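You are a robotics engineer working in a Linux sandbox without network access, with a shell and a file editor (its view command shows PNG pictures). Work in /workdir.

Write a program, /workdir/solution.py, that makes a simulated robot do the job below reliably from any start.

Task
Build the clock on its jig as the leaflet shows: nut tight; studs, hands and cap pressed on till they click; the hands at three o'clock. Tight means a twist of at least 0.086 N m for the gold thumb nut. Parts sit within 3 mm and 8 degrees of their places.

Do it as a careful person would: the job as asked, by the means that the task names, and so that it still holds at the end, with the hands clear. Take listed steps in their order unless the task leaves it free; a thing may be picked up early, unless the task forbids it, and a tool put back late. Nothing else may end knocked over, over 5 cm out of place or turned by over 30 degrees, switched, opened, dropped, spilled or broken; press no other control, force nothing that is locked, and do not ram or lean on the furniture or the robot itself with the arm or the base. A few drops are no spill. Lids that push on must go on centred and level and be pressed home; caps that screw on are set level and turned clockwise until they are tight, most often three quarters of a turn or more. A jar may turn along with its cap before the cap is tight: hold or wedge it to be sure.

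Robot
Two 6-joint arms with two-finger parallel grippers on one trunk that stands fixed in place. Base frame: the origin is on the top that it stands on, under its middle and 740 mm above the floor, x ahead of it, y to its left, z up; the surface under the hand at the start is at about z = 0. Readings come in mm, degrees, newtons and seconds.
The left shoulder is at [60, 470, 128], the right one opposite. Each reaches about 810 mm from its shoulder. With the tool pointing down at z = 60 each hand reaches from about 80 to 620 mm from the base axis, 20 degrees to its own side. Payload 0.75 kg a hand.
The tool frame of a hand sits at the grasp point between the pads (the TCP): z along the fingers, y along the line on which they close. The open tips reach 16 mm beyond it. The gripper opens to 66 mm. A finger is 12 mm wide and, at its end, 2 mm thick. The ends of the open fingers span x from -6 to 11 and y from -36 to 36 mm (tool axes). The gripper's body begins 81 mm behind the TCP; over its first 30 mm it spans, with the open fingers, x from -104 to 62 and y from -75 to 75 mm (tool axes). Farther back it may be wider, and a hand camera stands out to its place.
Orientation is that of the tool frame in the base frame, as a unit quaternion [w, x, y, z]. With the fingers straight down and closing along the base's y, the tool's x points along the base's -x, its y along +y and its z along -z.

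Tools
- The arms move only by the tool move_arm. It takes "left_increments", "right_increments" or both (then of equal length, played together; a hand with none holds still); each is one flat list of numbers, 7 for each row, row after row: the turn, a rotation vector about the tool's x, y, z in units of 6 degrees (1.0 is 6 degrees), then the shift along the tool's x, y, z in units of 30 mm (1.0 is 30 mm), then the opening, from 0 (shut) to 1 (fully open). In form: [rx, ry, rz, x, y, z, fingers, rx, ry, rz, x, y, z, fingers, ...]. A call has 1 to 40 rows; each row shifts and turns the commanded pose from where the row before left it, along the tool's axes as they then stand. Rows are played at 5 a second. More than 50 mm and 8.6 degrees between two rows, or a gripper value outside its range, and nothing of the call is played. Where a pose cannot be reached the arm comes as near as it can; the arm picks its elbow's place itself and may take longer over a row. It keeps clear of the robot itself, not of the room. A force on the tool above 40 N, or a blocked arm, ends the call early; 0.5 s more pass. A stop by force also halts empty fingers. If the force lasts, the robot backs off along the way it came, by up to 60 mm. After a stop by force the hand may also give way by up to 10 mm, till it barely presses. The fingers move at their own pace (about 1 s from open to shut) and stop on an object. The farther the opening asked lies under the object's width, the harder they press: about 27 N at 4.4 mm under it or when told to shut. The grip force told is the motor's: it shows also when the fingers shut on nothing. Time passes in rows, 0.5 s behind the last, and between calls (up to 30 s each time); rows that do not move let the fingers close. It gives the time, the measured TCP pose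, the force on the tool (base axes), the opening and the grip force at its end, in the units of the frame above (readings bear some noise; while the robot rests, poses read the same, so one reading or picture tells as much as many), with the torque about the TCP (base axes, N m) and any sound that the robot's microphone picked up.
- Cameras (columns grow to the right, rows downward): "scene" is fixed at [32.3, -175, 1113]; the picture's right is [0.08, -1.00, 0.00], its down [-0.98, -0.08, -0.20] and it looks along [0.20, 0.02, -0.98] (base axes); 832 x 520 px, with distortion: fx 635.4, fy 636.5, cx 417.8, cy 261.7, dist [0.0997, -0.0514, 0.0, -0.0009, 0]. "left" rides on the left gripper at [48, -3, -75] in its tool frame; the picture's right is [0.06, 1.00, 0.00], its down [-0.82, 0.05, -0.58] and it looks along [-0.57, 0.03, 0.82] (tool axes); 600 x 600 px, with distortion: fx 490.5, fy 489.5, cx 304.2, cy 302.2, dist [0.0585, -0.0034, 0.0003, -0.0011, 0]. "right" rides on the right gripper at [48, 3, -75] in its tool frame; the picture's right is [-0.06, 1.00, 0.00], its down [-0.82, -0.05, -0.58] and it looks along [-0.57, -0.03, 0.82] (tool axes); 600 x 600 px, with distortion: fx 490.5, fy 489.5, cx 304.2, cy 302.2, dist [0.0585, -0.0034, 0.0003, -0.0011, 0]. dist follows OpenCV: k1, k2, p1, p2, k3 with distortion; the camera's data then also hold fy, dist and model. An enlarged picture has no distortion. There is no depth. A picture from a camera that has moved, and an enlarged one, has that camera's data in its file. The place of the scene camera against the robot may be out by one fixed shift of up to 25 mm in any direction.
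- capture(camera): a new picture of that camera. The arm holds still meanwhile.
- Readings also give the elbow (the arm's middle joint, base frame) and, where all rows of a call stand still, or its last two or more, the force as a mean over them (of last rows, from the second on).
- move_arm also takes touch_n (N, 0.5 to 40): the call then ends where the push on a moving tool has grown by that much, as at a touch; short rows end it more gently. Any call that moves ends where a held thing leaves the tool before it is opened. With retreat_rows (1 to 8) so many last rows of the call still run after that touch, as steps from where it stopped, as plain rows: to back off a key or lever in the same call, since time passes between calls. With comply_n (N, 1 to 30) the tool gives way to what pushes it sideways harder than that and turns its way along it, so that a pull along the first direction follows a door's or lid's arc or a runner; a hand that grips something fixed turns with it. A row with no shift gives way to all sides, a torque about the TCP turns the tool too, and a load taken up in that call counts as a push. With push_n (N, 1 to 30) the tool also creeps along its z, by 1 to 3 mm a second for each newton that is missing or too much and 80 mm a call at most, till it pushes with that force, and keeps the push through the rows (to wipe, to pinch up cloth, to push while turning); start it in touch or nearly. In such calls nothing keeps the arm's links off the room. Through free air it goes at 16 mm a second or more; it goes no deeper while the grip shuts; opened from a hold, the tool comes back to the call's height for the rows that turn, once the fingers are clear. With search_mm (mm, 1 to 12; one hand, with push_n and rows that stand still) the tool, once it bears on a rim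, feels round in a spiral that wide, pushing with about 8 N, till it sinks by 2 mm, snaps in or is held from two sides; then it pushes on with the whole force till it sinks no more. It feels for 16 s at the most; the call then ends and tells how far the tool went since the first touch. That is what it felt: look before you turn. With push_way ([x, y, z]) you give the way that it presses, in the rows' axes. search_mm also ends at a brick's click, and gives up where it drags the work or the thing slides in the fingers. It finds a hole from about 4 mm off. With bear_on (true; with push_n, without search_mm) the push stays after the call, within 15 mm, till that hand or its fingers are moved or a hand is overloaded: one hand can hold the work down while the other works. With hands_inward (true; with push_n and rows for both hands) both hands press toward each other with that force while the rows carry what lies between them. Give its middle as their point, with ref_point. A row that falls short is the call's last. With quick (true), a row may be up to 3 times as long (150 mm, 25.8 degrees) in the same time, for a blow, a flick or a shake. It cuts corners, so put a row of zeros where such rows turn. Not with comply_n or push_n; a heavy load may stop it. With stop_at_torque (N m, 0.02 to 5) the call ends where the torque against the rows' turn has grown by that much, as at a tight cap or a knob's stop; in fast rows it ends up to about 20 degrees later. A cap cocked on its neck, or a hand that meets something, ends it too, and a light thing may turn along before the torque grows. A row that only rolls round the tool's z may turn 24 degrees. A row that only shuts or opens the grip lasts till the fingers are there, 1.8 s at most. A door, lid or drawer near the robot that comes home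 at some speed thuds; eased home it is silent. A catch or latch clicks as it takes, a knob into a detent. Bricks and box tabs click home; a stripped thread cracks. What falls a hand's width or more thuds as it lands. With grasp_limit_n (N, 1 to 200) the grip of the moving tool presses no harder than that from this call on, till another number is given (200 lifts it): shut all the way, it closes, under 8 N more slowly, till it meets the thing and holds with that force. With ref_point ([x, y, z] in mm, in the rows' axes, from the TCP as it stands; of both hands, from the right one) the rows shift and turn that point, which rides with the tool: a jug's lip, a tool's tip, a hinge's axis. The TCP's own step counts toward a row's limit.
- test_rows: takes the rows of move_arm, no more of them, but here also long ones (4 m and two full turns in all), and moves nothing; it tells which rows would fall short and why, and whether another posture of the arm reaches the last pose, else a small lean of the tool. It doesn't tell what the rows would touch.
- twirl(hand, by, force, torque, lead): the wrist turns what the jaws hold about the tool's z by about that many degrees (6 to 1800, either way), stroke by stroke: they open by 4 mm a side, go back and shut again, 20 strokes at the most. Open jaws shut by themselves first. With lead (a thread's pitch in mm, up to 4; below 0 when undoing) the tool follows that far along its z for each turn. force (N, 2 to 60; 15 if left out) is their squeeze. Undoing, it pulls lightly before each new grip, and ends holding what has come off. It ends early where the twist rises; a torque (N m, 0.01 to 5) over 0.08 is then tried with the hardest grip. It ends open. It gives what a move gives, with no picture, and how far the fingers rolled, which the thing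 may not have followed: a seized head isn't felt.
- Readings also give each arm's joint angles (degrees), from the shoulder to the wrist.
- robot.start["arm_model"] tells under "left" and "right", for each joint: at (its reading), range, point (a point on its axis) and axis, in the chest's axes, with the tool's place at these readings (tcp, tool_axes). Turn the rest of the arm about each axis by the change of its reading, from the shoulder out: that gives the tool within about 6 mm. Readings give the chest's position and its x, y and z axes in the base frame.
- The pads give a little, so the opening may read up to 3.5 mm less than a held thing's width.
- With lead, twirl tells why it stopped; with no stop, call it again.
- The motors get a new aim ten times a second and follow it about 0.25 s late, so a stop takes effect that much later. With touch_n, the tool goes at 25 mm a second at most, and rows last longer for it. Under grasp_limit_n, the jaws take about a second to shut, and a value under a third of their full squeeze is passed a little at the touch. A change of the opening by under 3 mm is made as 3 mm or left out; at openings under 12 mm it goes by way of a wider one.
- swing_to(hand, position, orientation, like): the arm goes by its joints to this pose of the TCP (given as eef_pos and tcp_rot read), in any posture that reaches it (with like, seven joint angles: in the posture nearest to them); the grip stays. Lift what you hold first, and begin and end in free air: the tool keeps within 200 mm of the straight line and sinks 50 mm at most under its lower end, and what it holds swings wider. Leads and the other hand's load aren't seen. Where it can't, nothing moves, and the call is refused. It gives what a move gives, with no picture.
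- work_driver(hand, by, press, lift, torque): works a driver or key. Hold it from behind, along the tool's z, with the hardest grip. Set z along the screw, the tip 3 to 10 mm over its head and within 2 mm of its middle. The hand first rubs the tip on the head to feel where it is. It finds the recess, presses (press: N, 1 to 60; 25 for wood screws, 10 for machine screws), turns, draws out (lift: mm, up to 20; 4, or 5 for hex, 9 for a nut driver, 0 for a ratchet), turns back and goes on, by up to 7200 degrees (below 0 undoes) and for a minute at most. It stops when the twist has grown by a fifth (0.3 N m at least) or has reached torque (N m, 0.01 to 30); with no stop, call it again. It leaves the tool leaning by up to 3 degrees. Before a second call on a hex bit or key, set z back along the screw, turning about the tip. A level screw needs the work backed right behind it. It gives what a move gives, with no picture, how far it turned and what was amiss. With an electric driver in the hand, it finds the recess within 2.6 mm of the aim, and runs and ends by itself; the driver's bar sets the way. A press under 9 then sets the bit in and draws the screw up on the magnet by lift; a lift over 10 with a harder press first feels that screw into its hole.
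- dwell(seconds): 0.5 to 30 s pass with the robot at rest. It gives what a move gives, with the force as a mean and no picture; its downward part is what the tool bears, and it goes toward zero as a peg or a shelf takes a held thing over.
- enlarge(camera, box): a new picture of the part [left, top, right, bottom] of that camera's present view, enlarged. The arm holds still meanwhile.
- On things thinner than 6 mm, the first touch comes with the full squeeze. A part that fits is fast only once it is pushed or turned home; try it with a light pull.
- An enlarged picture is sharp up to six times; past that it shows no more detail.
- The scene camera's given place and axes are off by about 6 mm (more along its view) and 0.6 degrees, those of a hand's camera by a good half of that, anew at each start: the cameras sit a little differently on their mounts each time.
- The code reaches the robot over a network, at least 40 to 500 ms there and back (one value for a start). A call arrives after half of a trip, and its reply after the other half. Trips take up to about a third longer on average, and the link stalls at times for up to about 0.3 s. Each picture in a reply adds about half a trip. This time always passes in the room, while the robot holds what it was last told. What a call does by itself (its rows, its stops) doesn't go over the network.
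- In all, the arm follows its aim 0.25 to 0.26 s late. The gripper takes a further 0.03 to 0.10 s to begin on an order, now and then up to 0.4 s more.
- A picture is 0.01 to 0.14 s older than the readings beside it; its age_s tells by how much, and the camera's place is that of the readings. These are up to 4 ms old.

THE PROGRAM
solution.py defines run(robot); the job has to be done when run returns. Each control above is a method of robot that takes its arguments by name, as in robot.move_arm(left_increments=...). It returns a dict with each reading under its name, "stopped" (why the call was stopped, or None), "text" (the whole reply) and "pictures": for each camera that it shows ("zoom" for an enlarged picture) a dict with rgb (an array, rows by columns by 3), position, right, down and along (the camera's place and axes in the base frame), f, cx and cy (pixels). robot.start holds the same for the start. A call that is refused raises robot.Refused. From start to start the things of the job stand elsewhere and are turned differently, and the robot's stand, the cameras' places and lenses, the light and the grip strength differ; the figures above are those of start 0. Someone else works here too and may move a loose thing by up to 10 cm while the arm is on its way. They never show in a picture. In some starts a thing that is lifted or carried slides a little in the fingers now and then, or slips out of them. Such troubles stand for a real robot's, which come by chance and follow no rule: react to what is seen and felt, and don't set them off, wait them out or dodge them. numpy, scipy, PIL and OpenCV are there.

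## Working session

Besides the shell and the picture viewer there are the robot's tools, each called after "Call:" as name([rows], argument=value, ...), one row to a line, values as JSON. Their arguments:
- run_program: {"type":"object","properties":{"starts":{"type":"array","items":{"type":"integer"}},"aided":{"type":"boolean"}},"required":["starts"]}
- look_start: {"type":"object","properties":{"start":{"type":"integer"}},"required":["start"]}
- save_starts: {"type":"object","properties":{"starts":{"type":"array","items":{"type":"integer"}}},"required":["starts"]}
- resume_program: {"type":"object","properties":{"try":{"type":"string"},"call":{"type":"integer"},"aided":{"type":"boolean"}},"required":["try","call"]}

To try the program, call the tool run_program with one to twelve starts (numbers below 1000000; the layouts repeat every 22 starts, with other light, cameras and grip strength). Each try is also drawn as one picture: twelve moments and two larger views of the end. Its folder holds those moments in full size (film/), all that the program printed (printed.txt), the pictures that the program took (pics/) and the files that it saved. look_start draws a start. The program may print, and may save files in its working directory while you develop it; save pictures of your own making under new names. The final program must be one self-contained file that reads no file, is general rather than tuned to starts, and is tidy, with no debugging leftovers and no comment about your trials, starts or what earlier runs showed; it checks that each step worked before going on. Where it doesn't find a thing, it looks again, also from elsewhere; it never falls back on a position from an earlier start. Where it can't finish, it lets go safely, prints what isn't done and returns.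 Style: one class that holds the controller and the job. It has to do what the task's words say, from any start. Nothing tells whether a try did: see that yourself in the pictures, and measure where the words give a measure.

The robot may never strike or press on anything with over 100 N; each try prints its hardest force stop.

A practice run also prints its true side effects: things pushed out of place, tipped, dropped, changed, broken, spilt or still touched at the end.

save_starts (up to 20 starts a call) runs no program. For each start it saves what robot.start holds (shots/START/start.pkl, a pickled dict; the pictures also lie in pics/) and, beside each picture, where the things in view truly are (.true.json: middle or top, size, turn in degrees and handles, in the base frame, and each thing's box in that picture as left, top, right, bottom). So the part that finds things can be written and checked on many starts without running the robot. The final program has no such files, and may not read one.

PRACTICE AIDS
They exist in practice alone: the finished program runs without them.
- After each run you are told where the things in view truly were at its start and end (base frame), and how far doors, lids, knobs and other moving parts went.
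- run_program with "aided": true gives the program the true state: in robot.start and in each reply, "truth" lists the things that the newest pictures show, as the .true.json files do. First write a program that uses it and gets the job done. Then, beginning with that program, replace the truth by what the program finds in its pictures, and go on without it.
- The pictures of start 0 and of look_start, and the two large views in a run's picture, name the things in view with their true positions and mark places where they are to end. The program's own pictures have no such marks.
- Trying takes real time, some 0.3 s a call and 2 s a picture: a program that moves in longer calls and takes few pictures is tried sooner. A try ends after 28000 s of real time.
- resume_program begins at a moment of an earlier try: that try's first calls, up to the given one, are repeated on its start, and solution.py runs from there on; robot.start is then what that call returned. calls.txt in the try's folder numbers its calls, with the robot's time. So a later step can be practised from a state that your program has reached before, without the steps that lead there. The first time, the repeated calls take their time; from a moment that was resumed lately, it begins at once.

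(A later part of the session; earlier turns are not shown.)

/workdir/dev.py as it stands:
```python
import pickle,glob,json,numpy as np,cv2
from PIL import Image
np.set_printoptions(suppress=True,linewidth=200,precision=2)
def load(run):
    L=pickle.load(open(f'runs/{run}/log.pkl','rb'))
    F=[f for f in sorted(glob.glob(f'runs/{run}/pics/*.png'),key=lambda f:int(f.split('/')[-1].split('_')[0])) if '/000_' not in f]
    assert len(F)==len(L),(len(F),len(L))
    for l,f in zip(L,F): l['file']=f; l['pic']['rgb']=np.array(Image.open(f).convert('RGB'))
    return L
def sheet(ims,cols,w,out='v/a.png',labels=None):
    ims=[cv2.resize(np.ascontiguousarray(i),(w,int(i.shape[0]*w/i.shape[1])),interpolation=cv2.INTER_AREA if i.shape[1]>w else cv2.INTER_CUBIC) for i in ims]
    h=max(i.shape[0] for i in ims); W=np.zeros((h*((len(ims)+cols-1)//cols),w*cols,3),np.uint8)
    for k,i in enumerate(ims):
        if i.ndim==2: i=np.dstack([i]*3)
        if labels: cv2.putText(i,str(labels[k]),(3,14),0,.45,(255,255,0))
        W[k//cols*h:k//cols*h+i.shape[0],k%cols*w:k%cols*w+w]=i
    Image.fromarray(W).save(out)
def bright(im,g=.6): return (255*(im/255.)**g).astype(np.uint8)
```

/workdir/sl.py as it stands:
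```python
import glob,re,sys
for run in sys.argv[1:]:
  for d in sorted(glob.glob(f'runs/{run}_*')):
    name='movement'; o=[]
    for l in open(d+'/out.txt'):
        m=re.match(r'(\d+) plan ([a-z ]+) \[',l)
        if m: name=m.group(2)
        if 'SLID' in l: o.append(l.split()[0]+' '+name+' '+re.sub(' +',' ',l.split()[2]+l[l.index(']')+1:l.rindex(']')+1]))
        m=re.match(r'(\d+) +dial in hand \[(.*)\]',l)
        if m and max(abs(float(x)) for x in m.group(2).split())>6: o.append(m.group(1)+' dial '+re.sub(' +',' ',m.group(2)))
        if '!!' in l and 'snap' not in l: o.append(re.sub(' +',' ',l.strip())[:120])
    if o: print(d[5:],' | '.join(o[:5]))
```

```bash
cd /workdir && cat src/c_vision.py && sed -n 1,268p src/b_shapes.py
```

```text
# ------------------------------------------------------------------------------------- pictures

def new_view(picture):
    left, _, right = np.linalg.svd(np.array([picture["right"], picture["down"], picture["along"]], float).T)
    image = cv2.GaussianBlur(picture["rgb"].astype(np.float32), (0, 0), 0.9)
    image *= 170 / max(np.percentile(image, 95), 85)
    warmth = 60 * np.log((image[..., 0] + 15) / (image[..., 2] + 15))       # hardly changed by shadows
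    return SimpleNamespace(
        image=np.dstack([image, warmth]), camera=pose(left @ right, picture["position"]),
        focal=np.array([picture["f"], picture.get("fy", picture["f"])]), centre=np.array([picture["cx"], picture["cy"]]),
        lens=np.array(picture.get("dist", np.zeros(5)), float), hidden=np.zeros(image.shape[:2], np.uint8))


def pixels(view, points):
    """Where points, given in the camera's frame, show."""
    depth = np.maximum(points[..., 2], 1)
    x, y = points[..., 0] / depth, points[..., 1] / depth
    k1, k2, p1, p2 = view.lens[:4]
    r2 = np.minimum(x * x + y * y, 1)
    k = 1 + k1 * r2 + k2 * r2 * r2
    return np.stack([x * k + 2 * p1 * x * y + p2 * (r2 + 2 * x * x),
                     y * k + p1 * (r2 + 2 * y * y) + 2 * p2 * x * y], -1) * view.focal + view.centre


def sample(image, at):
    at = at.astype(np.float32)
    return cv2.remap(image, at[..., 0], at[..., 1], cv2.INTER_LINEAR, borderMode=cv2.BORDER_REPLICATE)


def in_sight(view, at):
    inside = (at > 3).all(1) & (at < np.array(view.hidden.shape[::-1]) - 4).all(1)
    return inside & (sample(view.hidden, at[None])[0] == 0)


def hide(view, points, margin=5):
    """Leaves the hull of some points, given in the camera's frame, out of all later fits."""
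    hull = cv2.convexHull(np.round(np.clip(pixels(view, points), -5000, 5000)).astype(np.int32))
    cv2.fillPoly(view.hidden, [hull], 255)
    cv2.polylines(view.hidden, [hull], True, 255, 2 * margin)


def from_above(view, low, high, grain):
    """The view as a camera in the same place would have it that looks straight down on the bench
    between the corners low and high, with grain mm to a pixel."""
    eye = view.camera[:3, 3]
    x, y = np.meshgrid(np.arange(high[0], low[0], -grain), np.arange(high[1], low[1], -grain), indexing="ij")
    at = pixels(view, apply(inv(view.camera), np.stack([x, y, 0 * x], -1)))
    outside = ((at < 1) | (at > np.array(view.hidden.shape[::-1]) - 2)).any(2)
    return SimpleNamespace(
        image=sample(view.image, at), camera=pose(rz(-90) @ rx(180), eye), focal=np.full(2, eye[2] / grain),
        centre=np.array([high[1] - eye[1], high[0] - eye[0]]) / grain, lens=np.zeros(5),
        hidden=np.maximum(sample(view.hidden, at), 255 * outside.astype(np.uint8)))


def drawn(view, T, outline):
    """Pixels and normals of an outline whose frame is at T in the camera's frame."""
    at = pixels(view, apply(T, outline[:, :3]))
    along = pixels(view, apply(T, outline[:, :3] + 0.05 * outline[:, 3:6])) - at
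    return at, along[:, ::-1] * (-1, 1) / (norm(along, axis=1)[:, None] + 1e-12)


def pixel_rates(view, locate, x, outline):
    """How the outline's pixels change with each element of x: points by 2 by elements."""
    at = [pixels(view, apply(locate(x + step), outline[:, :3])) for step in np.vstack([0 * x, 1e-3 * np.eye(len(x))])]
    return np.stack(at[1:] - at[0], -1) / 1e-3


def slopes(view, stride):
    """The colour gradients of a view at a coarser grain, evened out in strength."""
    image = cv2.GaussianBlur(view.image, (0, 0), 0.6 * stride)[::stride, ::stride]
    slope = np.concatenate([cv2.Sobel(image, -1, 1, 0), cv2.Sobel(image, -1, 0, 1)], 2) / 8
    slope /= np.sqrt((slope ** 2).sum(2, keepdims=True) / 3 + 16)
    return (slope * (view.hidden[::stride, ::stride, None] == 0)).astype(np.float32)


def match_map(slope, at, normals, colours, reach):
    """How well an outline matches at every shift of up to reach pixels."""
    at = np.round(at).astype(int)
    use = (at >= -reach).all(1) & (at < np.array(slope.shape[1::-1]) + reach).all(1)
    if not use.any():
        return np.zeros((2 * reach + 1, 2 * reach + 1), np.float32)
    at, weights = at[use], (normals[use, :, None] * colours[use, None]).reshape(-1, 8)
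    low, high = at.min(0), at.max(0) + 1
    stamp = np.zeros((high[1] - low[1], high[0] - low[0], 8), np.float32)
    np.add.at(stamp, (at[:, 1] - low[1], at[:, 0] - low[0]), weights)
    area = np.zeros((stamp.shape[0] + 2 * reach, stamp.shape[1] + 2 * reach, 8), np.float32)
    first = np.maximum(low - reach, 0)
    piece = slope[first[1]:high[1] + reach, first[0]:high[0] + reach]
    x, y = first - low + reach
    area[y:y + piece.shape[0], x:x + piece.shape[1]] = piece
    return sum(cv2.matchTemplate(area[..., k:k + 4].copy(), stamp[..., k:k + 4].copy(), cv2.TM_CCORR) for k in (0, 4))


def rough_steps(view, shape, locate, prior, most=3):
    """The likeliest steps within the prior, by a search over shifts and the main other changes of the outline."""
    zero = np.zeros(len(prior))
    outline = shape(inv(locate(zero))[:3, 3])
    seen = in_sight(view, drawn(view, locate(zero), outline)[0])
    if seen.sum() < 8 or not outline[:, 6:].any():
        return [], 8
    root = np.linalg.cholesky(prior)
    rates = pixel_rates(view, locate, zero, outline[seen]) @ root
    common = rates.mean(0)
    reach = 3 * np.linalg.svd(common)[1][0]
    if reach < 5:
        return [], 5
    to_step = np.linalg.pinv(common, 1e-3)
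    rest = (rates @ (np.eye(len(prior)) - to_step @ common)).reshape(-1, len(prior)) / np.sqrt(seen.sum())
    _, sizes, modes = np.linalg.svd(rest, full_matrices=False)
    stride = 3 if reach > 40 else 2
    slope, reach = slopes(view, stride), int(min(reach, 150) / stride) + 1
    counts = [min(int(size / stride * 1.5 + 0.3), limit) for size, limit in zip(sizes, (4, 2, 1))]
    found = []
    for amounts in itertools.product(*(np.arange(-n, n + 1) * 2.5 / (n + 0.5) for n in counts)):
        step = np.array(amounts) @ modes[:3]
        scores = match_map(slope, *(a / b for a, b in zip(drawn(view, locate(root @ step), outline), (stride, 1))),
                           outline[:, 6:], reach)
        _, score, _, where = cv2.minMaxLoc(scores)
        found.append((score, root @ (step + to_step @ (np.array(where) - reach) * stride)))
    found.sort(key=lambda entry: -entry[0])
    return [step for _, step in found[:most]], 2 * stride + 1


def edge_offsets(view, at, normals, colours, reach):
    """How far along its normal the nearest fitting edge lies from each point, and whether there is one."""
    pitch = max(0.5, reach / 12)
    way = np.arange(-reach - 2 * pitch, reach + 2.1 * pitch, pitch)
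    across = at[:, None] + normals[:, None] * way[:, None]
    profile = sum(sample(view.image, across + side * normals[:, None, ::-1] * (1, -1)) for side in (-1.5, 0, 1.5)) / 3
    slope = (profile[:, 2:] - profile[:, :-2]) / (2 * pitch)
    strength = np.where(colours.any(1)[:, None], (slope * colours[:, None]).sum(2), np.sqrt((slope[..., :3] ** 2).mean(2)))
    before, here, after, way = strength[:, :-2], strength[:, 1:-1], strength[:, 2:], way[2:-2]
    peaks = (here >= before) & (here > after) & (here > 1.8)
    best = np.argmax(peaks * np.sqrt(np.abs(here)) * np.exp(-0.5 * (way / reach) ** 2), 1)
    pick = np.arange(len(at)), best
    fine = 0.5 * (before - after)[pick] / np.minimum((before - 2 * here + after)[pick], -1e-6)
    return way[best] + pitch * np.clip(fine, -1, 1), peaks[pick]


def refine(view, shape, locate, prior, step, reach):
    """Draws the outline onto the nearest edges.  The share of its points that end on one is the fit's match."""
    stiffness = inv(prior)
    for reach in (reach, reach, 0.7 * reach, 3, 2.5, 2.5):
        outline = shape(inv(locate(step))[:3, 3])
        at, normals = drawn(view, locate(step), outline)
        seen = in_sight(view, at)
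        offsets, found = edge_offsets(view, at, normals, outline[:, 6:], reach)
        rates = np.einsum("pi,pik->pk", normals, pixel_rates(view, locate, step, outline))
        change = np.zeros(len(step))
        for width in (reach, reach / 2, reach / 2.5):
            weights = (found & seen) / (1 + ((offsets - rates @ change) / width) ** 2) ** 2
            information = rates.T @ (rates * weights[:, None]) + stiffness
            change = np.linalg.solve(information, rates.T @ (weights * offsets) - stiffness @ step)
        step = step + change
    on_edge = found & seen & (abs(offsets - rates @ change) < 1.2)
    return SimpleNamespace(step=step, covariance=inv(information), match=on_edge.sum() / max(seen.sum(), 16),
                           surprise=np.sqrt(step @ stiffness @ step), at=at[seen], on_edge=on_edge[seen])


def align(view, shape, locate, prior):
    """Fits a shape to a view.  locate(step) is its pose in the camera's frame, prior the step's covariance."""
    steps, reach = rough_steps(view, shape, locate, prior)
    return max((refine(view, shape, locate, prior, step, reach) for step in [np.zeros(len(prior))] + steps),
               key=lambda fit: fit.on_edge.sum() - fit.surprise ** 2 / 2)


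def fit_pose(view, shape, guess, prior):
    """Fits a shape near a guessed pose, in the frame in which the view's camera is given."""
    to_camera = inv(view.camera)
    fit = align(view, shape, lambda step: to_camera @ nudge(guess, step), prior)
    fit.pose = nudge(guess, fit.step)
    return fit


def scan(view, shape, height, low, high, yaws, grain, doubt=0, most=4, lying=np.eye(4)):
    """Fits of the likeliest places of a shape anywhere between the corners low and high, the best first."""
    above = from_above(view, np.subtract(low, 60 * grain), np.add(high, 60 * grain), grain)
    slope, to_camera = slopes(above, 1), inv(above.camera)
    middle, half = np.r_[np.add(low, high) / 2, height], np.subtract(high, low) / 2
    pitch = grain * (1 - height / above.camera[2, 3])
    reach = int(max(half) / pitch)
    way = (reach - np.arange(2 * reach + 1)) * pitch
    maps = []
    for yaw in yaws:
        T = to_camera @ pose(rz(yaw), middle) @ lying
        outline = shape(inv(T)[:3, 3])
        maps.append(match_map(slope, *drawn(above, T, outline), outline[:, 6:], reach))
    scores, turns = np.max(maps, 0) * np.outer(abs(way) <= half[0], abs(way) <= half[1]), np.argmax(maps, 0)
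    fits = []
    for _ in range(most):
        _, score, _, (column, row) = cv2.minMaxLoc(scores)
        cv2.circle(scores, (column, row), 10, 0, -1)
        guess = pose(rz(yaws[turns[row, column]]), middle + (way[row], way[column], 0)) @ lying
        fits.append(fit_pose(view, shape, guess, spread(grain, grain, doubt, 0, 0, 4 * (len(yaws) > 1))))
        fits[-1].score = score / len(outline)
    return sorted(fits, key=lambda fit: -fit.match * fit.score)


# ------------------------------------------------------------------------------------- outlines
# An outline is an array of edge points.  A row holds the place, the edge's direction, and the mix of
# red, green, blue and warmth that grows from the edge's left to its right (zeros where either may be).
# A shape is a function that gives a thing's outline as seen from an eye in the thing's own frame.

ANY = np.zeros(4)
DARK = np.array([1, 1, 1, 0]) / 3
LIGHT = -DARK
BLACK = np.array([0.0, 0.3, 0.7, 0.0])
BLUE = np.array([0.9, 0.0, -0.4, 0.0])
GOLD = np.array([-0.55, 0.0, 0.7, 0.0])
WHITE = np.array([-1.1, 0.0, 0.6, 0.0])
RED = np.array([-0.5, 0.7, 0.0, 0.0])
WOOD = np.array([-0.5, 0.0, 0.8, 0.0])
COOL = np.array([0.0, 0.0, 0.0, 1.0])
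WARM = -COOL
PALE = LIGHT + 0.3 * COOL

JIG_Z = 8.0
NEST_Z = 26.0           # floor of the jig's nest
NEST_WALL = 7.0
POST_Z = 44.0           # tops of the jig's posts
DIAL_Z = 46.0           # the dial's underside on the jig
POSTS = [rz(60 * k) @ (80.5, 0, 0) for k in range(6)]
PIN = np.array([85.0, 0, 0])
STAND_Z = 40.0          # the dial's underside on its stand
DIAL_R, DIAL_H, HOLE_RING = 88.0, 6.0, 67.0
CASE_H, SHAFT_TOP = 16.0, 61.0
MAT_Z = 11.0
TIGHT = 0.086           # N m
THREAD = 6 * 360 + 25   # the nut runs down its thread in six turns, and then draws up

# The thin white rings of the dial's pattern: middle, half axes, turn, third harmonic in per cent.
RINGS = [(-38.98, -0.45, 10.44, 15.51, 169.8, -1.0, 1.4), (-19.08, 37.35, 8.28, 10.56, 101.4, -0.8, -2.1),
         (-13.47, -37.18, 9.80, 11.72, 26.4, -0.4, -0.1), (-0.06, -1.99, 13.35, 17.95, 43.4, 0.2, -0.5),
         (21.94, 29.34, 12.20, 13.03, 48.2, 0.0, 0.1), (28.84, -32.03, 9.76, 12.88, 93.7, -1.1, 1.8)]


def kind(radius, side, height, on_blue, colour, grip, entry, free=2.2, clicks=True, bore=0.0, blade=(), peg=0.0):
    """A small round part.  Its frame lies in the middle of its underside (a stud's peg is below that), side is
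    the height of its upright wall, and a blade is given by (length, half width) along x.  Its edges show as on_blue
    against the mat and as colour elsewhere.  The finger tips hold it at the height grip.  It meets its shaft or
    hole at the height entry above its home, and may be let go below free."""
    return SimpleNamespace(**locals())


KINDS = {
    "rubber washer": kind(13.0, 4.0, 4.0, BLACK, BLACK, -1.5, 45, 7, False, bore=4.3),
    "steel washer": kind(14.5, 1.6, 1.6, WARM + LIGHT / 2, ANY, -2.2, 35, 7, False, bore=4.3),
    "nut": kind(12.0, 9.6, 10.0, GOLD, GOLD, 2.5, 33.5, 6.2, False, bore=4.3),
    "gold stud": kind(8.9, 9.2, 12.0, GOLD, GOLD, 3.5, 5, peg=5.0),
    "pearl stud": kind(6.5, 9.3, 12.0, WHITE, PALE, 3.5, 5, peg=5.0),
    "hour hand": kind(7.5, 8.1, 8.1, RED, RED, 2.3, 22, bore=2.5, blade=((9, 3.95), (30.9, 5.66), (44.4, 0.6))),
    "minute hand": kind(7.5, 8.1, 8.1, WHITE, PALE, 2.3, 13.5, bore=1.75, blade=((9, 3.65), (43.3, 4.1), (62.4, 0.6))),
    "cap": kind(6.0, 8.7, 10.0, WARM + DARK / 2, DARK, 2.8, 5),
}

LEAFLET = [("movement", 1), ("rubber washer", 1), ("dial", 1), ("steel washer", 1), ("nut", 1), ("gold stud", 4),
           ("pearl stud", 8), ("hour hand", 1), ("minute hand", 1), ("cap", 1)]

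# The big things: the heights and turns at which they are sought, how far they reach from their middles, and
# the share of their outlines that has to show in an enlarged picture.
THINGS = {"dial": SimpleNamespace(heights=[STAND_Z], yaws=range(0, 360, 5), radius=105, match=0.45),
          "jig": SimpleNamespace(heights=[0], yaws=range(-30, 31, 2), radius=125, match=0.45),
          "mat": SimpleNamespace(heights=[0], yaws=range(-39, 40, 3), radius=170, match=0.45),
          "movement": SimpleNamespace(heights=[0, NEST_Z + NEST_WALL], yaws=range(0, 90, 6), radius=70, match=0.5)}
# Places for the left hand that are out of the scene camera's way; those for the right hand are mirrored.
ASIDES = [(420, 470, 280), (300, 380, 190), (70, 185, 150)]

# The places of the kit's mat, from its middle.
PEGS = [(30, 72, 20), (30, 18, 20)]
POCKETS = [("rubber washer", PEGS[0], 0), ("steel washer", PEGS[1], 0), ("nut", (30, -34, MAT_Z), 0),
           ("hour hand", (85, 72, MAT_Z), -90), ("minute hand", (115, -72, MAT_Z), 90), ("cap", (60, -78, MAT_Z), 0)]
POCKETS += [("pearl stud", (x, y, MAT_Z), 0) for x in (-23, -69, -115) for y in (72, 24, -24, -72)]


def line(a, b, count, colour=ANY):
    a, b = np.asarray(a, float), np.asarray(b, float)
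    along = (np.arange(count)[:, None] + 0.5) / count
    return np.c_[a + along * (b - a), np.tile(np.r_[(b - a) / norm(b - a), colour], (count, 1))]


def arc(centre, radius, count, colour=ANY, start=0.0, end=360.0):
    angle = np.radians(start + (end - start) * (np.arange(count) + 0.5) / count)
    cos, sin, zero = np.cos(angle), np.sin(angle), np.zeros(count)
    return np.c_[centre + radius * np.c_[cos, sin, zero], -sin, cos, zero, np.tile(colour, (count, 1))]


def moved(T, outline):
    return np.c_[apply(T, outline[:, :3]), outline[:, 3:6] @ T[:3, :3].T, outline[:, 6:]]


def placed(T, shape):
    return lambda eye: moved(T, shape(apply(inv(T), eye)))


def joined(shapes):
    return lambda eye: np.vstack([shape(eye) for shape in shapes])


def drum(eye, radius, low, high, colour, count=12, centre=np.zeros(3), far=True, near=True):
    """Outline of an upright cylinder: its sides, the far rim of its top and the near rim of its foot."""
    towards, out = heading(eye - centre), max(norm((eye - centre)[:2]), 1.001 * radius)
    half = np.degrees(np.arccos(radius / out))
    foot, top = centre + (0, 0, low), centre + (0, 0, high)
    left, right = (rz(towards + angle) @ (radius, 0, 0) for angle in (half, -half))
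    on_side = round(count / 3 * min(2.5 * np.sqrt(out ** 2 - radius ** 2) / norm(eye - top), 1))
    on_foot = round(count * half / 90)
    parts = [line(foot + left, top + left, on_side, colour), line(top + right, foot + right, on_side, colour)]
    if far:
        parts.append(arc(top, radius, 2 * count - on_foot, colour, towards + half, towards + 360 - half))
    if near:
        parts.append(arc(foot, radius, on_foot, colour, towards - half, towards + half))
    return np.vstack(parts)


def slab(eye, half_x, half_y, low, high, colour, count, rounding=0.0, sunk=False):
    """Outline of a flat box with rounded edges; of its top alone if its foot is sunk in something."""
    sides = []
    for k in range(4):
        R = rz(90 * k)
        out, along = (half_y, half_x) if k % 2 else (half_x, half_y)
        x, _, z = R.T @ eye
        axis = np.array([out - rounding, 0, low + rounding if x > out and not sunk else high - rounding])
        sight = heading((x - axis[0], z - axis[2]))
        edge = axis + ry(-0.3 * sight if x > out and sunk else 90 - sight) @ (rounding, 0, 0)
        sides.append(line(R @ (edge + (0, 4 - along, 0)), R @ (edge + (0, along - 4, 0)), count, colour))
    return np.vstack(sides)


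def not_behind(outline, eye, centre, radius):
    """The points of an outline that a level disc doesn't hide."""
    points = outline[:, :3]
    part = (centre[2] - points[:, 2]) / (eye[2] - points[:, 2])
    crossing = points + part[:, None] * (eye - points)
    return outline[(part < 0) | (norm((crossing - centre)[:, :2], axis=1) > radius)]


def covered(shape, discs):
    """A shape without what level discs, each given by its centre and radius, hide of it."""
    def rest(eye):
        outline = shape(eye)
        for centre, radius in discs:
            outline = not_behind(outline, eye, centre, radius)
        return outline

    return rest


def finger_outline(width):
    parts = []
    for side in (1, -1):
        mirror = np.array([1, side, 1])
        outer, near, far = (np.array([x, width / 2 + y, TIP]) for x, y in ((5, 1.86), (5, -0.1), (-5, -0.1)))
        back, flank = np.array([0.198, 0.444, -1]), np.array([-0.363, 0.102, -1])
        for a, b, count in ((outer + 28 * back, outer + back, 24), (near - (1, 0, 0), far + (1, 0, 0), 10),
                            (far + flank, far + 40 * flank, 24)):
            parts.append(line(a * mirror, b * mirror, count, side * DARK))
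    return np.vstack(parts)


def finger_corners(width, side, backs=(0, 62)):
    return np.array([(x + slope * back, side * (width / 2 + y + rise * back), TIP - back) for back in backs
                     for x, slope in ((5.5, 0.198), (-5.5, -0.363)) for y, rise in ((-0.1, 0.102), (1.9, 0.444))])


def lowest(T, width):
    """Height of the lowest point of the fingers."""
    return min(apply(T, finger_corners(width, side))[:, 2].min() for side in (1, -1))


def jig_shape(eye):
    parts = [slab(eye, 95.3, 95.3, 0, 7, WOOD, 28), drum(eye, 2.2, POST_Z + 4, POST_Z + 9.2, RED, 9, PIN, near=False)]
    parts += [arc(rz(90 * k) @ (82.5, 82.5, 8), 3.9, 12, -WOOD) for k in range(4)]
    parts += [arc(post + (0, 0, POST_Z + 0.3), 6.9, 12) for post in POSTS[1:]]
    return np.vstack(parts)


def shaft_shape(eye):
    """The movement's stepped shaft."""
    steps = ((4.25, CASE_H, 38.5, WARM), (2.7, 38.5, 47.3, COOL), (1.5, 47.3, 55.3, WARM), (0.7, 55.3, SHAFT_TOP, COOL))
    return np.vstack([arc((0, 0, low), radius, 8, colour, heading(eye) - 75, heading(eye) + 75) for radius, low, _, colour in steps]
                     + [drum(eye, radius, low, high, colour, 18, far=False, near=False) for radius, low, high, colour in steps[::2]])


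def movement_shape(eye, colour=COOL + DARK, sunk=False):
    """The hanger points along x."""
    hanger = np.vstack([line((33, -10.1, 1), (47, -10.1, 1), 4, COOL), line((54.1, -3, 1), (54.1, 3, 1), 3, COOL),
                        line((47, 10.1, 1), (33, 10.1, 1), 4, COOL), arc((45, 0, 1), 3.8, 10, WARM)])
    over_case = hanger[:, :3] + (eye - hanger[:, :3]) * CASE_H / eye[2]
    return np.vstack([slab(eye, 28, 28, 0, CASE_H, colour, 16, 3, sunk), shaft_shape(eye), hanger[abs(over_case[:, :2]).max(1) > 29]])


def held_movement_shape(eye):
    return movement_shape(eye, COOL + DARK / 4)


def nested_movement_shape(eye):
    return movement_shape(eye, COOL + DARK / 4, sunk=True)


MOVEMENT_HULLS = [np.array(list(itertools.product((-29, 29), (-29, 29), (0, CASE_H)))),
                  np.array(list(itertools.product((28, 55), (-12, 12), (0, 2))))]


def hole_place(hour):
    return rz(-30 * hour) @ (HOLE_RING, 0, DIAL_H)


def ring_outline(ring, scale, colour, count=24):
    x, y, a, b, angle, cos3, sin3 = ring

    def at(t):
        size = scale * (1 + (cos3 * np.cos(3 * t) + sin3 * np.sin(3 * t)) / 100)
        return np.c_[a * size * np.cos(t), b * size * np.sin(t), 0 * t] @ rz(angle).T + (x, y, DIAL_H)

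    around = np.arange(count) * 2 * np.pi / count
    ahead = at(around + 1e-4) - at(around)
    return np.c_[at(around), ahead / norm(ahead, axis=1)[:, None], np.tile(colour, (count, 1))]


DIAL_FACE = np.vstack(
    [arc(np.array([0, 0, DIAL_H]), DIAL_R, 160, DARK, 3, 357), line((81, 3.3, DIAL_H), (88, 3.3, DIAL_H), 3, DARK),
     line((88, -3.3, DIAL_H), (81, -3.3, DIAL_H), 3, DARK)]
    + [arc(hole_place(hour), 3.18 if hour % 3 else 4.4, 12, LIGHT) for hour in range(12)]
    + [ring_outline(ring, scale, colour) for ring in RINGS for scale, colour in ((1.06, LIGHT), (0.94, DARK))])


def dial_shape(eye):
    """The notch, at twelve o'clock, points along x."""
    return DIAL_FACE


def part_shape(name, on_mat, count=18):
    part = KINDS[name]
    colour = part.on_blue if on_mat else part.colour

    def shape(eye):
        outline = drum(eye, part.radius, 0, part.side, colour, count)
        if name == "gold stud" or name == "cap" and on_mat:     # the wall mirrors what is around it, but the dome doesn't
            return np.vstack([outline, arc((0, 0, part.side), part.radius, count, colour, heading(eye) - 75, heading(eye) + 75)])
        if not part.blade:
            return outline
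        corners = [(x, -y, 1) for x, y in part.blade] + [(x, y, 1) for x, y in part.blade[::-1]]
        blade = np.vstack([line(corners[k], corners[k + 1], count // 2, colour) for k in (0, 1, 3, 4)])
        return np.vstack([outline[(outline[:, 0] < 6) | (outline[:, 2] > 0)], arc((0, 0, part.height), part.bore, 10, -colour),
                          not_behind(blade, eye, (0, 0, part.height), part.radius + 1)])

    return shape


def part_hulls(name):
    """Sets of points whose hulls cover a part."""
    part = KINDS[name]
    hub = np.vstack([arc(np.array([0, 0, z]), part.radius + 0.5, 12)[:, :3] for z in (0, part.height)])
    return [hub] + [np.array([(x, side * y, 1) for x, y in ((0, 3), *part.blade) for side in (1, -1)])] * bool(part.blade)


def leaflet_shape(eye):
    """The leaflet leans back along x."""
    corners = (0, 210, 2), (0, -210, 2), (150, -210, 262), (150, 210, 262)
    return np.vstack([line(corners[k - 1], corners[k], 30, PALE) for k in range(4)])


def mat_shape(eye):
    return slab(eye, 145, 100, 0, MAT_Z, BLUE, 30)
```

```bash
cd /workdir && python3 fits.py 042_start107 5 320 r391:230,140,370,340 r406:230,140,370,340 r413:230,140,370,340 r423:230,140,370,340 r454:230,140,370,340 391:230,140,370,340 406:230,140,370,340 413:230,140,370,340 423:230,140,370,340 454:230,140,370,340; python3 sl.py 036 037 038 039 040 042 2>&1 | tail -60
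```

```text
038_start44 61 movement m0.46 m0.73 [ 5.7 -0. 5.9 -0.7 1. -1. ] | 683 minute hand m0.51 m0.80 [ 0.2 -0. -0.1 0. -1. -10.3]
038_start46 653 minute hand m0.61 m0.89 [-0.1 0.1 -0.4 0. -0.7 -6.2]
038_start48 637 minute hand m0.00 m0.74 [-3.3 -0.1 -0.6 -3.8 -2.5 19.6]
038_start52 599 hour hand m0.00 m0.95 [ 5.1 -0. 0.2 -0.8 -2.2 25.2]
038_start55 297 !! move_arm stopped in row 5 (right hand): the held thing left the tool; the commanded pose is now the measured one 
038_start57 739 cap m0.68 m1.00 [ 1.1 -0.1 -3.4 0. 1.3 -0. ] | 741 cap m0.55 m0.81 [-0.2 -0. 1.6 -0. -0.8 0. ] | 791 cap m0.52 m0.73 [-1. 0. 1.9 -0. -1.1 -0. ] | 840 !! move_arm stopped in row 10 (right hand): the held thing left the tool; the commanded pose is now the measured one
038_start64 129 !! move_arm None ["left hand out of reach, approached as far as the arm can: row 10 (row 10: the arm can't take that
Traceback (most recent call last):
  File "/workdir/sl.py", line 5, in <module>
    for l in open(d+'/out.txt'):
             ~~~~^^^^^^^^^^^^^^
FileNotFoundError: [Errno 2] No such file or directory: 'runs/039_start47/out.txt'
```

View /workdir/v/a.png

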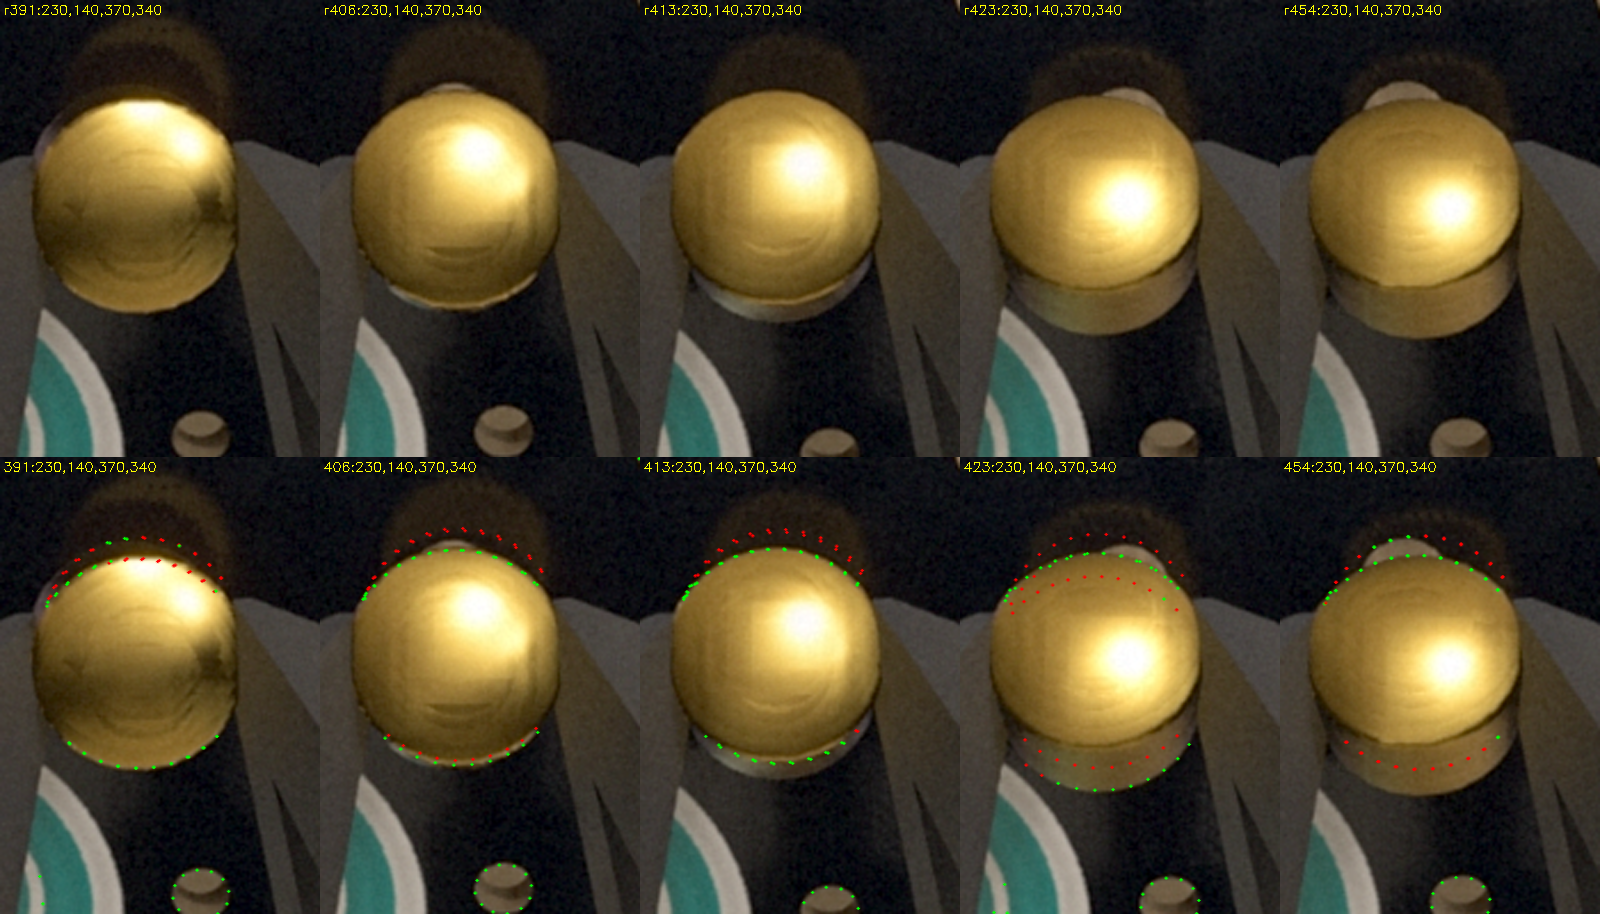

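```bash
cd /workdir && ls runs | sed 's/_start.*//' | uniq -c | tail -15; python3 sl.py 040 042 2>&1 | cut -c1-260; cat sl.py; cat ld.py | head -60
```

```text
      1 028
      3 029
     12 030
      2 031
      1 032
      1 033
      1 034
      1 035
      1 036
      1 037
     12 038
      1 039
     12 040
      4 041
     12 042
040_start69 207 nut m0.62 m0.79 [-0.6 0.1 1. -0. -0.2 0. ]
040_start71 611 hour hand m0.33 m0.92 [ 1.9 -0. -0.5 -0.5 -3.4 27.7]
040_start78 606 hour hand m0.00 m0.92 [ 3.8 0. 0.2 -0.3 -2.3 22.5]
040_start81 584 pearl stud m0.53 m1.00 [-0.2 0. 2.3 -0. -2. -0. ]
040_start84 112 dial -7.63 -1.41 -2.53 -0.21 -0.17 -0.36
040_start86 572 pearl stud m0.83 m1.00 [ 0.7 0.1 -1.4 -0. 0.6 -0. ] | 651 minute hand m0.68 m0.91 [ 0.8 0. -0.7 -0. -0.5 -9.1]
040_start87 617 hour hand m0.00 m0.98 [ 2.5 0. 0.3 -0.3 -1.1 22.9]
042_start101 308 gold stud m0.55 m0.85 [ 0.3 -0. 4.1 -0. 0. 0. ] | 754 cap m0.66 m0.93 [-0.1 -0.1 0.4 -0. 4.2 0. ]
042_start104 542 pearl stud m0.53 m1.00 [ 0.3 0.1 1.6 0. -0.5 0. ]
042_start105 730 !! move_arm stopped in row 13 (right hand): the held thing left the tool; the commanded pose is now the measured one | 748 minute hand m0.62 m0.82 [-0.3 -0.1 -1.2 -0. -1.7 6.1]
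042_start107 406 gold stud m0.38 m0.66 [ 0.6 0.3 -1.6 0. -2.4 0. ] | 489 !! move_arm None ['the right upper arm leant on something, up to 25 N'] | 491 !! move_arm None ['the right upper arm leant on something, up to 24 N'] | 510 !! move_arm None ['the right up
042_start92 144 steel washer m0.64 m0.82 [ 0.7 0.1 -0.8 -0. -1.3 0. ]
import glob,re,sys
for run in sys.argv[1:]:
  for d in sorted(glob.glob(f'runs/{run}_*')):
    name='movement'; o=[]
    for l in open(d+'/out.txt'):
        m=re.match(r'(\d+) plan ([a-z ]+) \[',l)
        if m: name=m.group(2)
        if 'SLID' in l: o.append(l.split()[0]+' '+name+' '+re.sub(' +',' ',l.split()[2]+l[l.index(']')+1:l.rindex(']')+1]))
        m=re.match(r'(\d+) +dial in hand \[(.*)\]',l)
        if m and max(abs(float(x)) for x in m.group(2).split())>6: o.append(m.group(1)+' dial '+re.sub(' +',' ',m.group(2)))
        if '!!' in l and 'snap' not in l: o.append(re.sub(' +',' ',l.strip())[:120])
    if o: print(d[5:],' | '.join(o[:5]))
from lib import *
from dev import *
_c={}
def RUN(name):
    if name not in _c:
        run=glob.glob(f'runs/{name}')[0]
        log,fits=pickle.load(open(run+'/log.pkl','rb'))
        F=sorted(glob.glob(run+'/pics/*.png'),key=lambda f:int(f.split('/')[-1].split('_')[0]))
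        idx=[i for i,l in enumerate(log) if i and l[2].get('pictures')]
        _c[name]=(log,dict(zip(idx[::-1],F[::-1])))
    return _c[name]
def PIC(name,c):
    log,files=RUN(name); p=dict(list(log[c][2]['pictures'].values())[0]); p['rgb']=np.array(Image.open(files[c]).convert('RGB')); return p
def TRUTH(name,c,thing):
    tr=RUN(name)[0][c][2].get('truth') or []
    tr=tr['things'] if isinstance(tr,dict) else tr
    return [t for t in tr if thing in t['name']]
def READ(name,c,key):
    log=RUN(name)[0]
    while key not in log[c][2]: c-=1
    return log[c][2][key]
```

```bash
cd /workdir && cat src/z_dev.py; cat fits.py; cat mk.py
```

```text
# ======================================================================= development hooks
import sys, pickle, time, base64, zlib, traceback, inspect
np.set_printoptions(suppress=True, linewidth=220, precision=2)
DEV = SimpleNamespace(calls=0, log=[], fits=[], out=None, job=None)
def say(*a):
    print(DEV.calls, *a, file=DEV.out); DEV.out.flush()
def show(T):
    return '%s y%.1f t%.1f' % (T[:3, 3].round(1), yaw_of(T), tilt_of(T))
class Spy:
    def __init__(s, robot):
        s._r = robot; s.start = robot.start; s.Refused = robot.Refused; s.keep('start', {}, robot.start)
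    def keep(s, name, k, r):
        DEV.log.append((name, k, {a: ({c: {d: e for d, e in p.items() if d != 'rgb'} for c, p in b.items()} if a == 'pictures' else b) for a, b in r.items()}))
    def __getattr__(s, name):
        def call(**k):
            r = getattr(s._r, name)(**k); DEV.calls += 1; s.keep(name, k, r)
            extra = [l for l in r['text'].split('\n') if not l.startswith(('time_s', 'left_', 'right_', 'chest', 'right joints', 'left joints', 'hardest', 'stops so far'))]
            if name not in ('capture', 'enlarge') and (extra or r['stopped']): say('   !!', name, r['stopped'], extra)
            return r
        return call
_align = align
def align(view, shape, locate, prior):
    fit = _align(view, shape, locate, prior); DEV.fit = fit
    DEV.fits.append((getattr(view, 'call', DEV.calls), fit.at.astype(np.float16), fit.on_edge)); return fit
_new_view = new_view
def new_view(p):
    v = _new_view(p); v.call = DEV.calls; return v
def _wrap(name, after):
    f = getattr(ClockBuilder, name)
    def g(self, *a, **k):
        r = f(self, *a, **k); after(self, r, *a, **k); return r
    setattr(ClockBuilder, name, g)
def _obs(self, r, view, name, *a, **k):
    DEV.log[view.call][2].setdefault('seen', {})[name] = inv(view.camera) @ self.where(name)
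    f = DEV.fit; say('see', view.source, name, r, 'm%.2f n%d s%.1f' % (f.match, len(f.at), f.surprise), f.step.round(1), show(self.where(name)))
def _play(self, r, arm, path, *a, **k):
    who = [f.function for f in inspect.stack(0)[2:6] if f.function not in ('g', 'move')][:2]
    e = gap(self.reading(arm), links(path[-1], arm.side)[-1]); T = self.tool(arm)
    say('%.0fs' % self.reply['time_s'], '/'.join(who), arm.name[0], 'n%d' % len(path), 'tips', tips_of(T).round(1), 'err', e[:3].round(1), '%.1f' % norm(e[3:]), 'F', np.round(self.reply[arm.name + '_contact_force']).astype(int), 'w', self.width(arm),
        *(('q', self.angles(arm).round().astype(int), 'dq', path[-1] - self.angles(arm), 'lag', arm.lag[:, :3].ravel()) if VERBOSE else ()))
    DEV.log[-1][2]['dev'] = dict(side=arm.side, command=arm.command.copy(), q=self.angles(arm), aim=path[-1], free=k.get('free', True))
_wrap('observe', _obs); _wrap('play', _play)
_wrap('calibrate', lambda self, r, arm: say('lens', arm.name, gap(arm.lens, np.eye(4)), 'm%.2f' % DEV.fit.match, DEV.fit.step))
_wrap('fingers', lambda self, r, arm, o, **k: say('fingers', o, '->', r, self.reply[arm.name + '_gripper_force']))
_cl = ClockBuilder.check_load
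def check_load(self, arm, view):
    DEV.log[-1][2]['load'] = (DEV.held, arm.load.pose.copy(), arm.lens, self.width(arm)); _cl(self, arm, view)
ClockBuilder.check_load = check_load
_at = ClockBuilder.attempt
def attempt(self, name, *a):
    DEV.held = name; DEV.n = getattr(DEV, 'n', 0) + 1
    if DEV.n > STOP: raise KeyError('stop')
    _at(self, name, *a)
ClockBuilder.attempt = attempt
def _load(self, r, arm, view):
    T = self.carried(arm); tr = DEV.log[-1][2].get('truth')
    if tr:
        tr = tr['things'] if isinstance(tr, dict) else tr
        t = min(tr, key=lambda t: norm(t['centre'] - T[:3, 3]))
        say('  TRUE', t['name'], (t['centre'] - T[:3, 3]).round(1), 'tilt', t['tilt'], '%.0f' % tilt_of(T), 'yaw %.0f' % wrap(t['yaw'] - yaw_of(T)))
_wrap('check_load', _load)
def mark(self, tag):
    if tag == 'mishap': tag += str(DEV.calls)
    d = {k: v for k, v in self.__dict__.items() if k not in ('robot', 'reply', 'scene', 'steps')}
    d['scene_pic'] = DEV.scene_pic
    for a in ('left', 'right'): d[a] = SimpleNamespace(**{**vars(d[a]), 'load': None})
    pickle.dump(d, open('state_%s.pkl' % tag, 'wb')); say('MARK', tag, 'cpu %.0f' % time.process_time())
    pickle.dump((DEV.log, DEV.fits), open('log.pkl', 'wb'))
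def restore(robot, blob):
    self = ClockBuilder.__new__(ClockBuilder); self.__dict__.update(pickle.loads(zlib.decompress(base64.b64decode(blob))))
    self.robot, self.reply = robot, robot.start; DEV.scene_pic = self.__dict__.pop('scene_pic')
    self.scene = self.scene_view({**DEV.scene_pic, 'rgb': np.zeros((520, 832, 3), np.uint8)})
    return self
def run(robot):
    DEV.out = open('out.txt', 'w'); robot = Spy(robot)
    try:
        if STATE: self = restore(robot, STATE)
        else:
            DEV.scene_pic = DEV.log[0][2]['pictures']['scene']; self = ClockBuilder(robot)
        DEV.job = self
        main(self); mark(self, 'end')
    except Exception as e:
        say(traceback.format_exc()); print(repr(e)[:200], [f.name for f in traceback.extract_tb(e.__traceback__) if f.name != 'g'][3:])
        if DEV.job: mark(DEV.job, 'fail')
    finally:
        pickle.dump((DEV.log, DEV.fits), open('log.pkl', 'wb'))
def main(self):
    if self.built:
        done = len(self.built); saved = [(p, p.placed) for p in self.parts]; steps = self.steps()
        for p in self.parts: p.placed = False
        for _ in range(done): next(steps)
        for p, was in saved: p.placed = was
        self.steps = lambda: steps; DEV.n = done
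        if STOCK: self.take_stock()
    self.build()
STOP = 99; STOCK = False; STATE = None; VERBOSE = False
# fits.py run cols width call[:x0,y0,x1,y1] ... : pictures of these calls with fitted outlines (prefix r: raw)
import sys; from dev import *
run=glob.glob(f'runs/{sys.argv[1]}')[0] if glob.glob(f'runs/{sys.argv[1]}') else glob.glob(f'runs/{sys.argv[1]}*')[0]
log,fits=pickle.load(open(run+'/log.pkl','rb')); ims=[]; W=int(sys.argv[3])
F=sorted([f for f in glob.glob(run+'/pics/*.png')],key=lambda f:int(f.split('/')[-1].split('_')[0]))
idx=[i for i,l in enumerate(log) if i and l[2].get('pictures')]; files=dict(zip(idx[::-1],F[::-1]))
for a in sys.argv[4:]:
    raw=a[0]=='r'; a=a.lstrip('r'); c=int(a.split(":")[0]); c=min(files,key=lambda k:abs(k-c)); im=bright(np.array(Image.open(files[c]).convert('RGB')),.75)
    b=[int(x) for x in a.split(':')[1].split(',')] if ':' in a else [0,0,im.shape[1],im.shape[0]]
    k=W/(b[2]-b[0]); im=cv2.resize(im[b[1]:b[3],b[0]:b[2]],None,fx=k,fy=k,interpolation=cv2.INTER_CUBIC if k>1 else cv2.INTER_AREA)
    for cc,at,ok in fits:
        if cc==c and not raw:
            for p,g in zip(at.astype(float),ok): cv2.circle(im,tuple(np.round(((p-b[:2]+.5)*k-.5)*8).astype(int)),8,(0,255,0) if g else (255,0,0),-1,cv2.LINE_AA,3)
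    ims.append(im)
sheet(ims,int(sys.argv[2]),W,labels=sys.argv[4:])
import sys,glob,base64,zlib
# mk.py [final] [exp=file] [state=run/tag]
o=dict(a.split('=') if '=' in a else (a,1) for a in sys.argv[1:])
s=''.join(open(f).read() for f in sorted(glob.glob('src/[a-y]_*.py')))
open('lib.py','w').write(s)
if 'final' not in o:
    s+=open('src/z_dev.py').read()
    if 'exp' in o: s+=open(o['exp']).read()
    if 'state' in o:
        r,t=o['state'].split('/'); s+='\nSTATE = %r\n'%base64.b64encode(zlib.compress(open(glob.glob(f'runs/{r}*/state_{t}.pkl')[0],'rb').read())).decode()
    if 'stop' in o: s+='\nSTOP = %s\n'%o['stop']
    if 'mishap' in o.get('state',''): s+='\nSTOCK = True\n'
if 'final' in o: s=''.join(l for l in s.splitlines(True) if not l.strip().startswith(('say(','mark(')))
compile(s,'s','exec'); open('solution.py','w').write(s)
```

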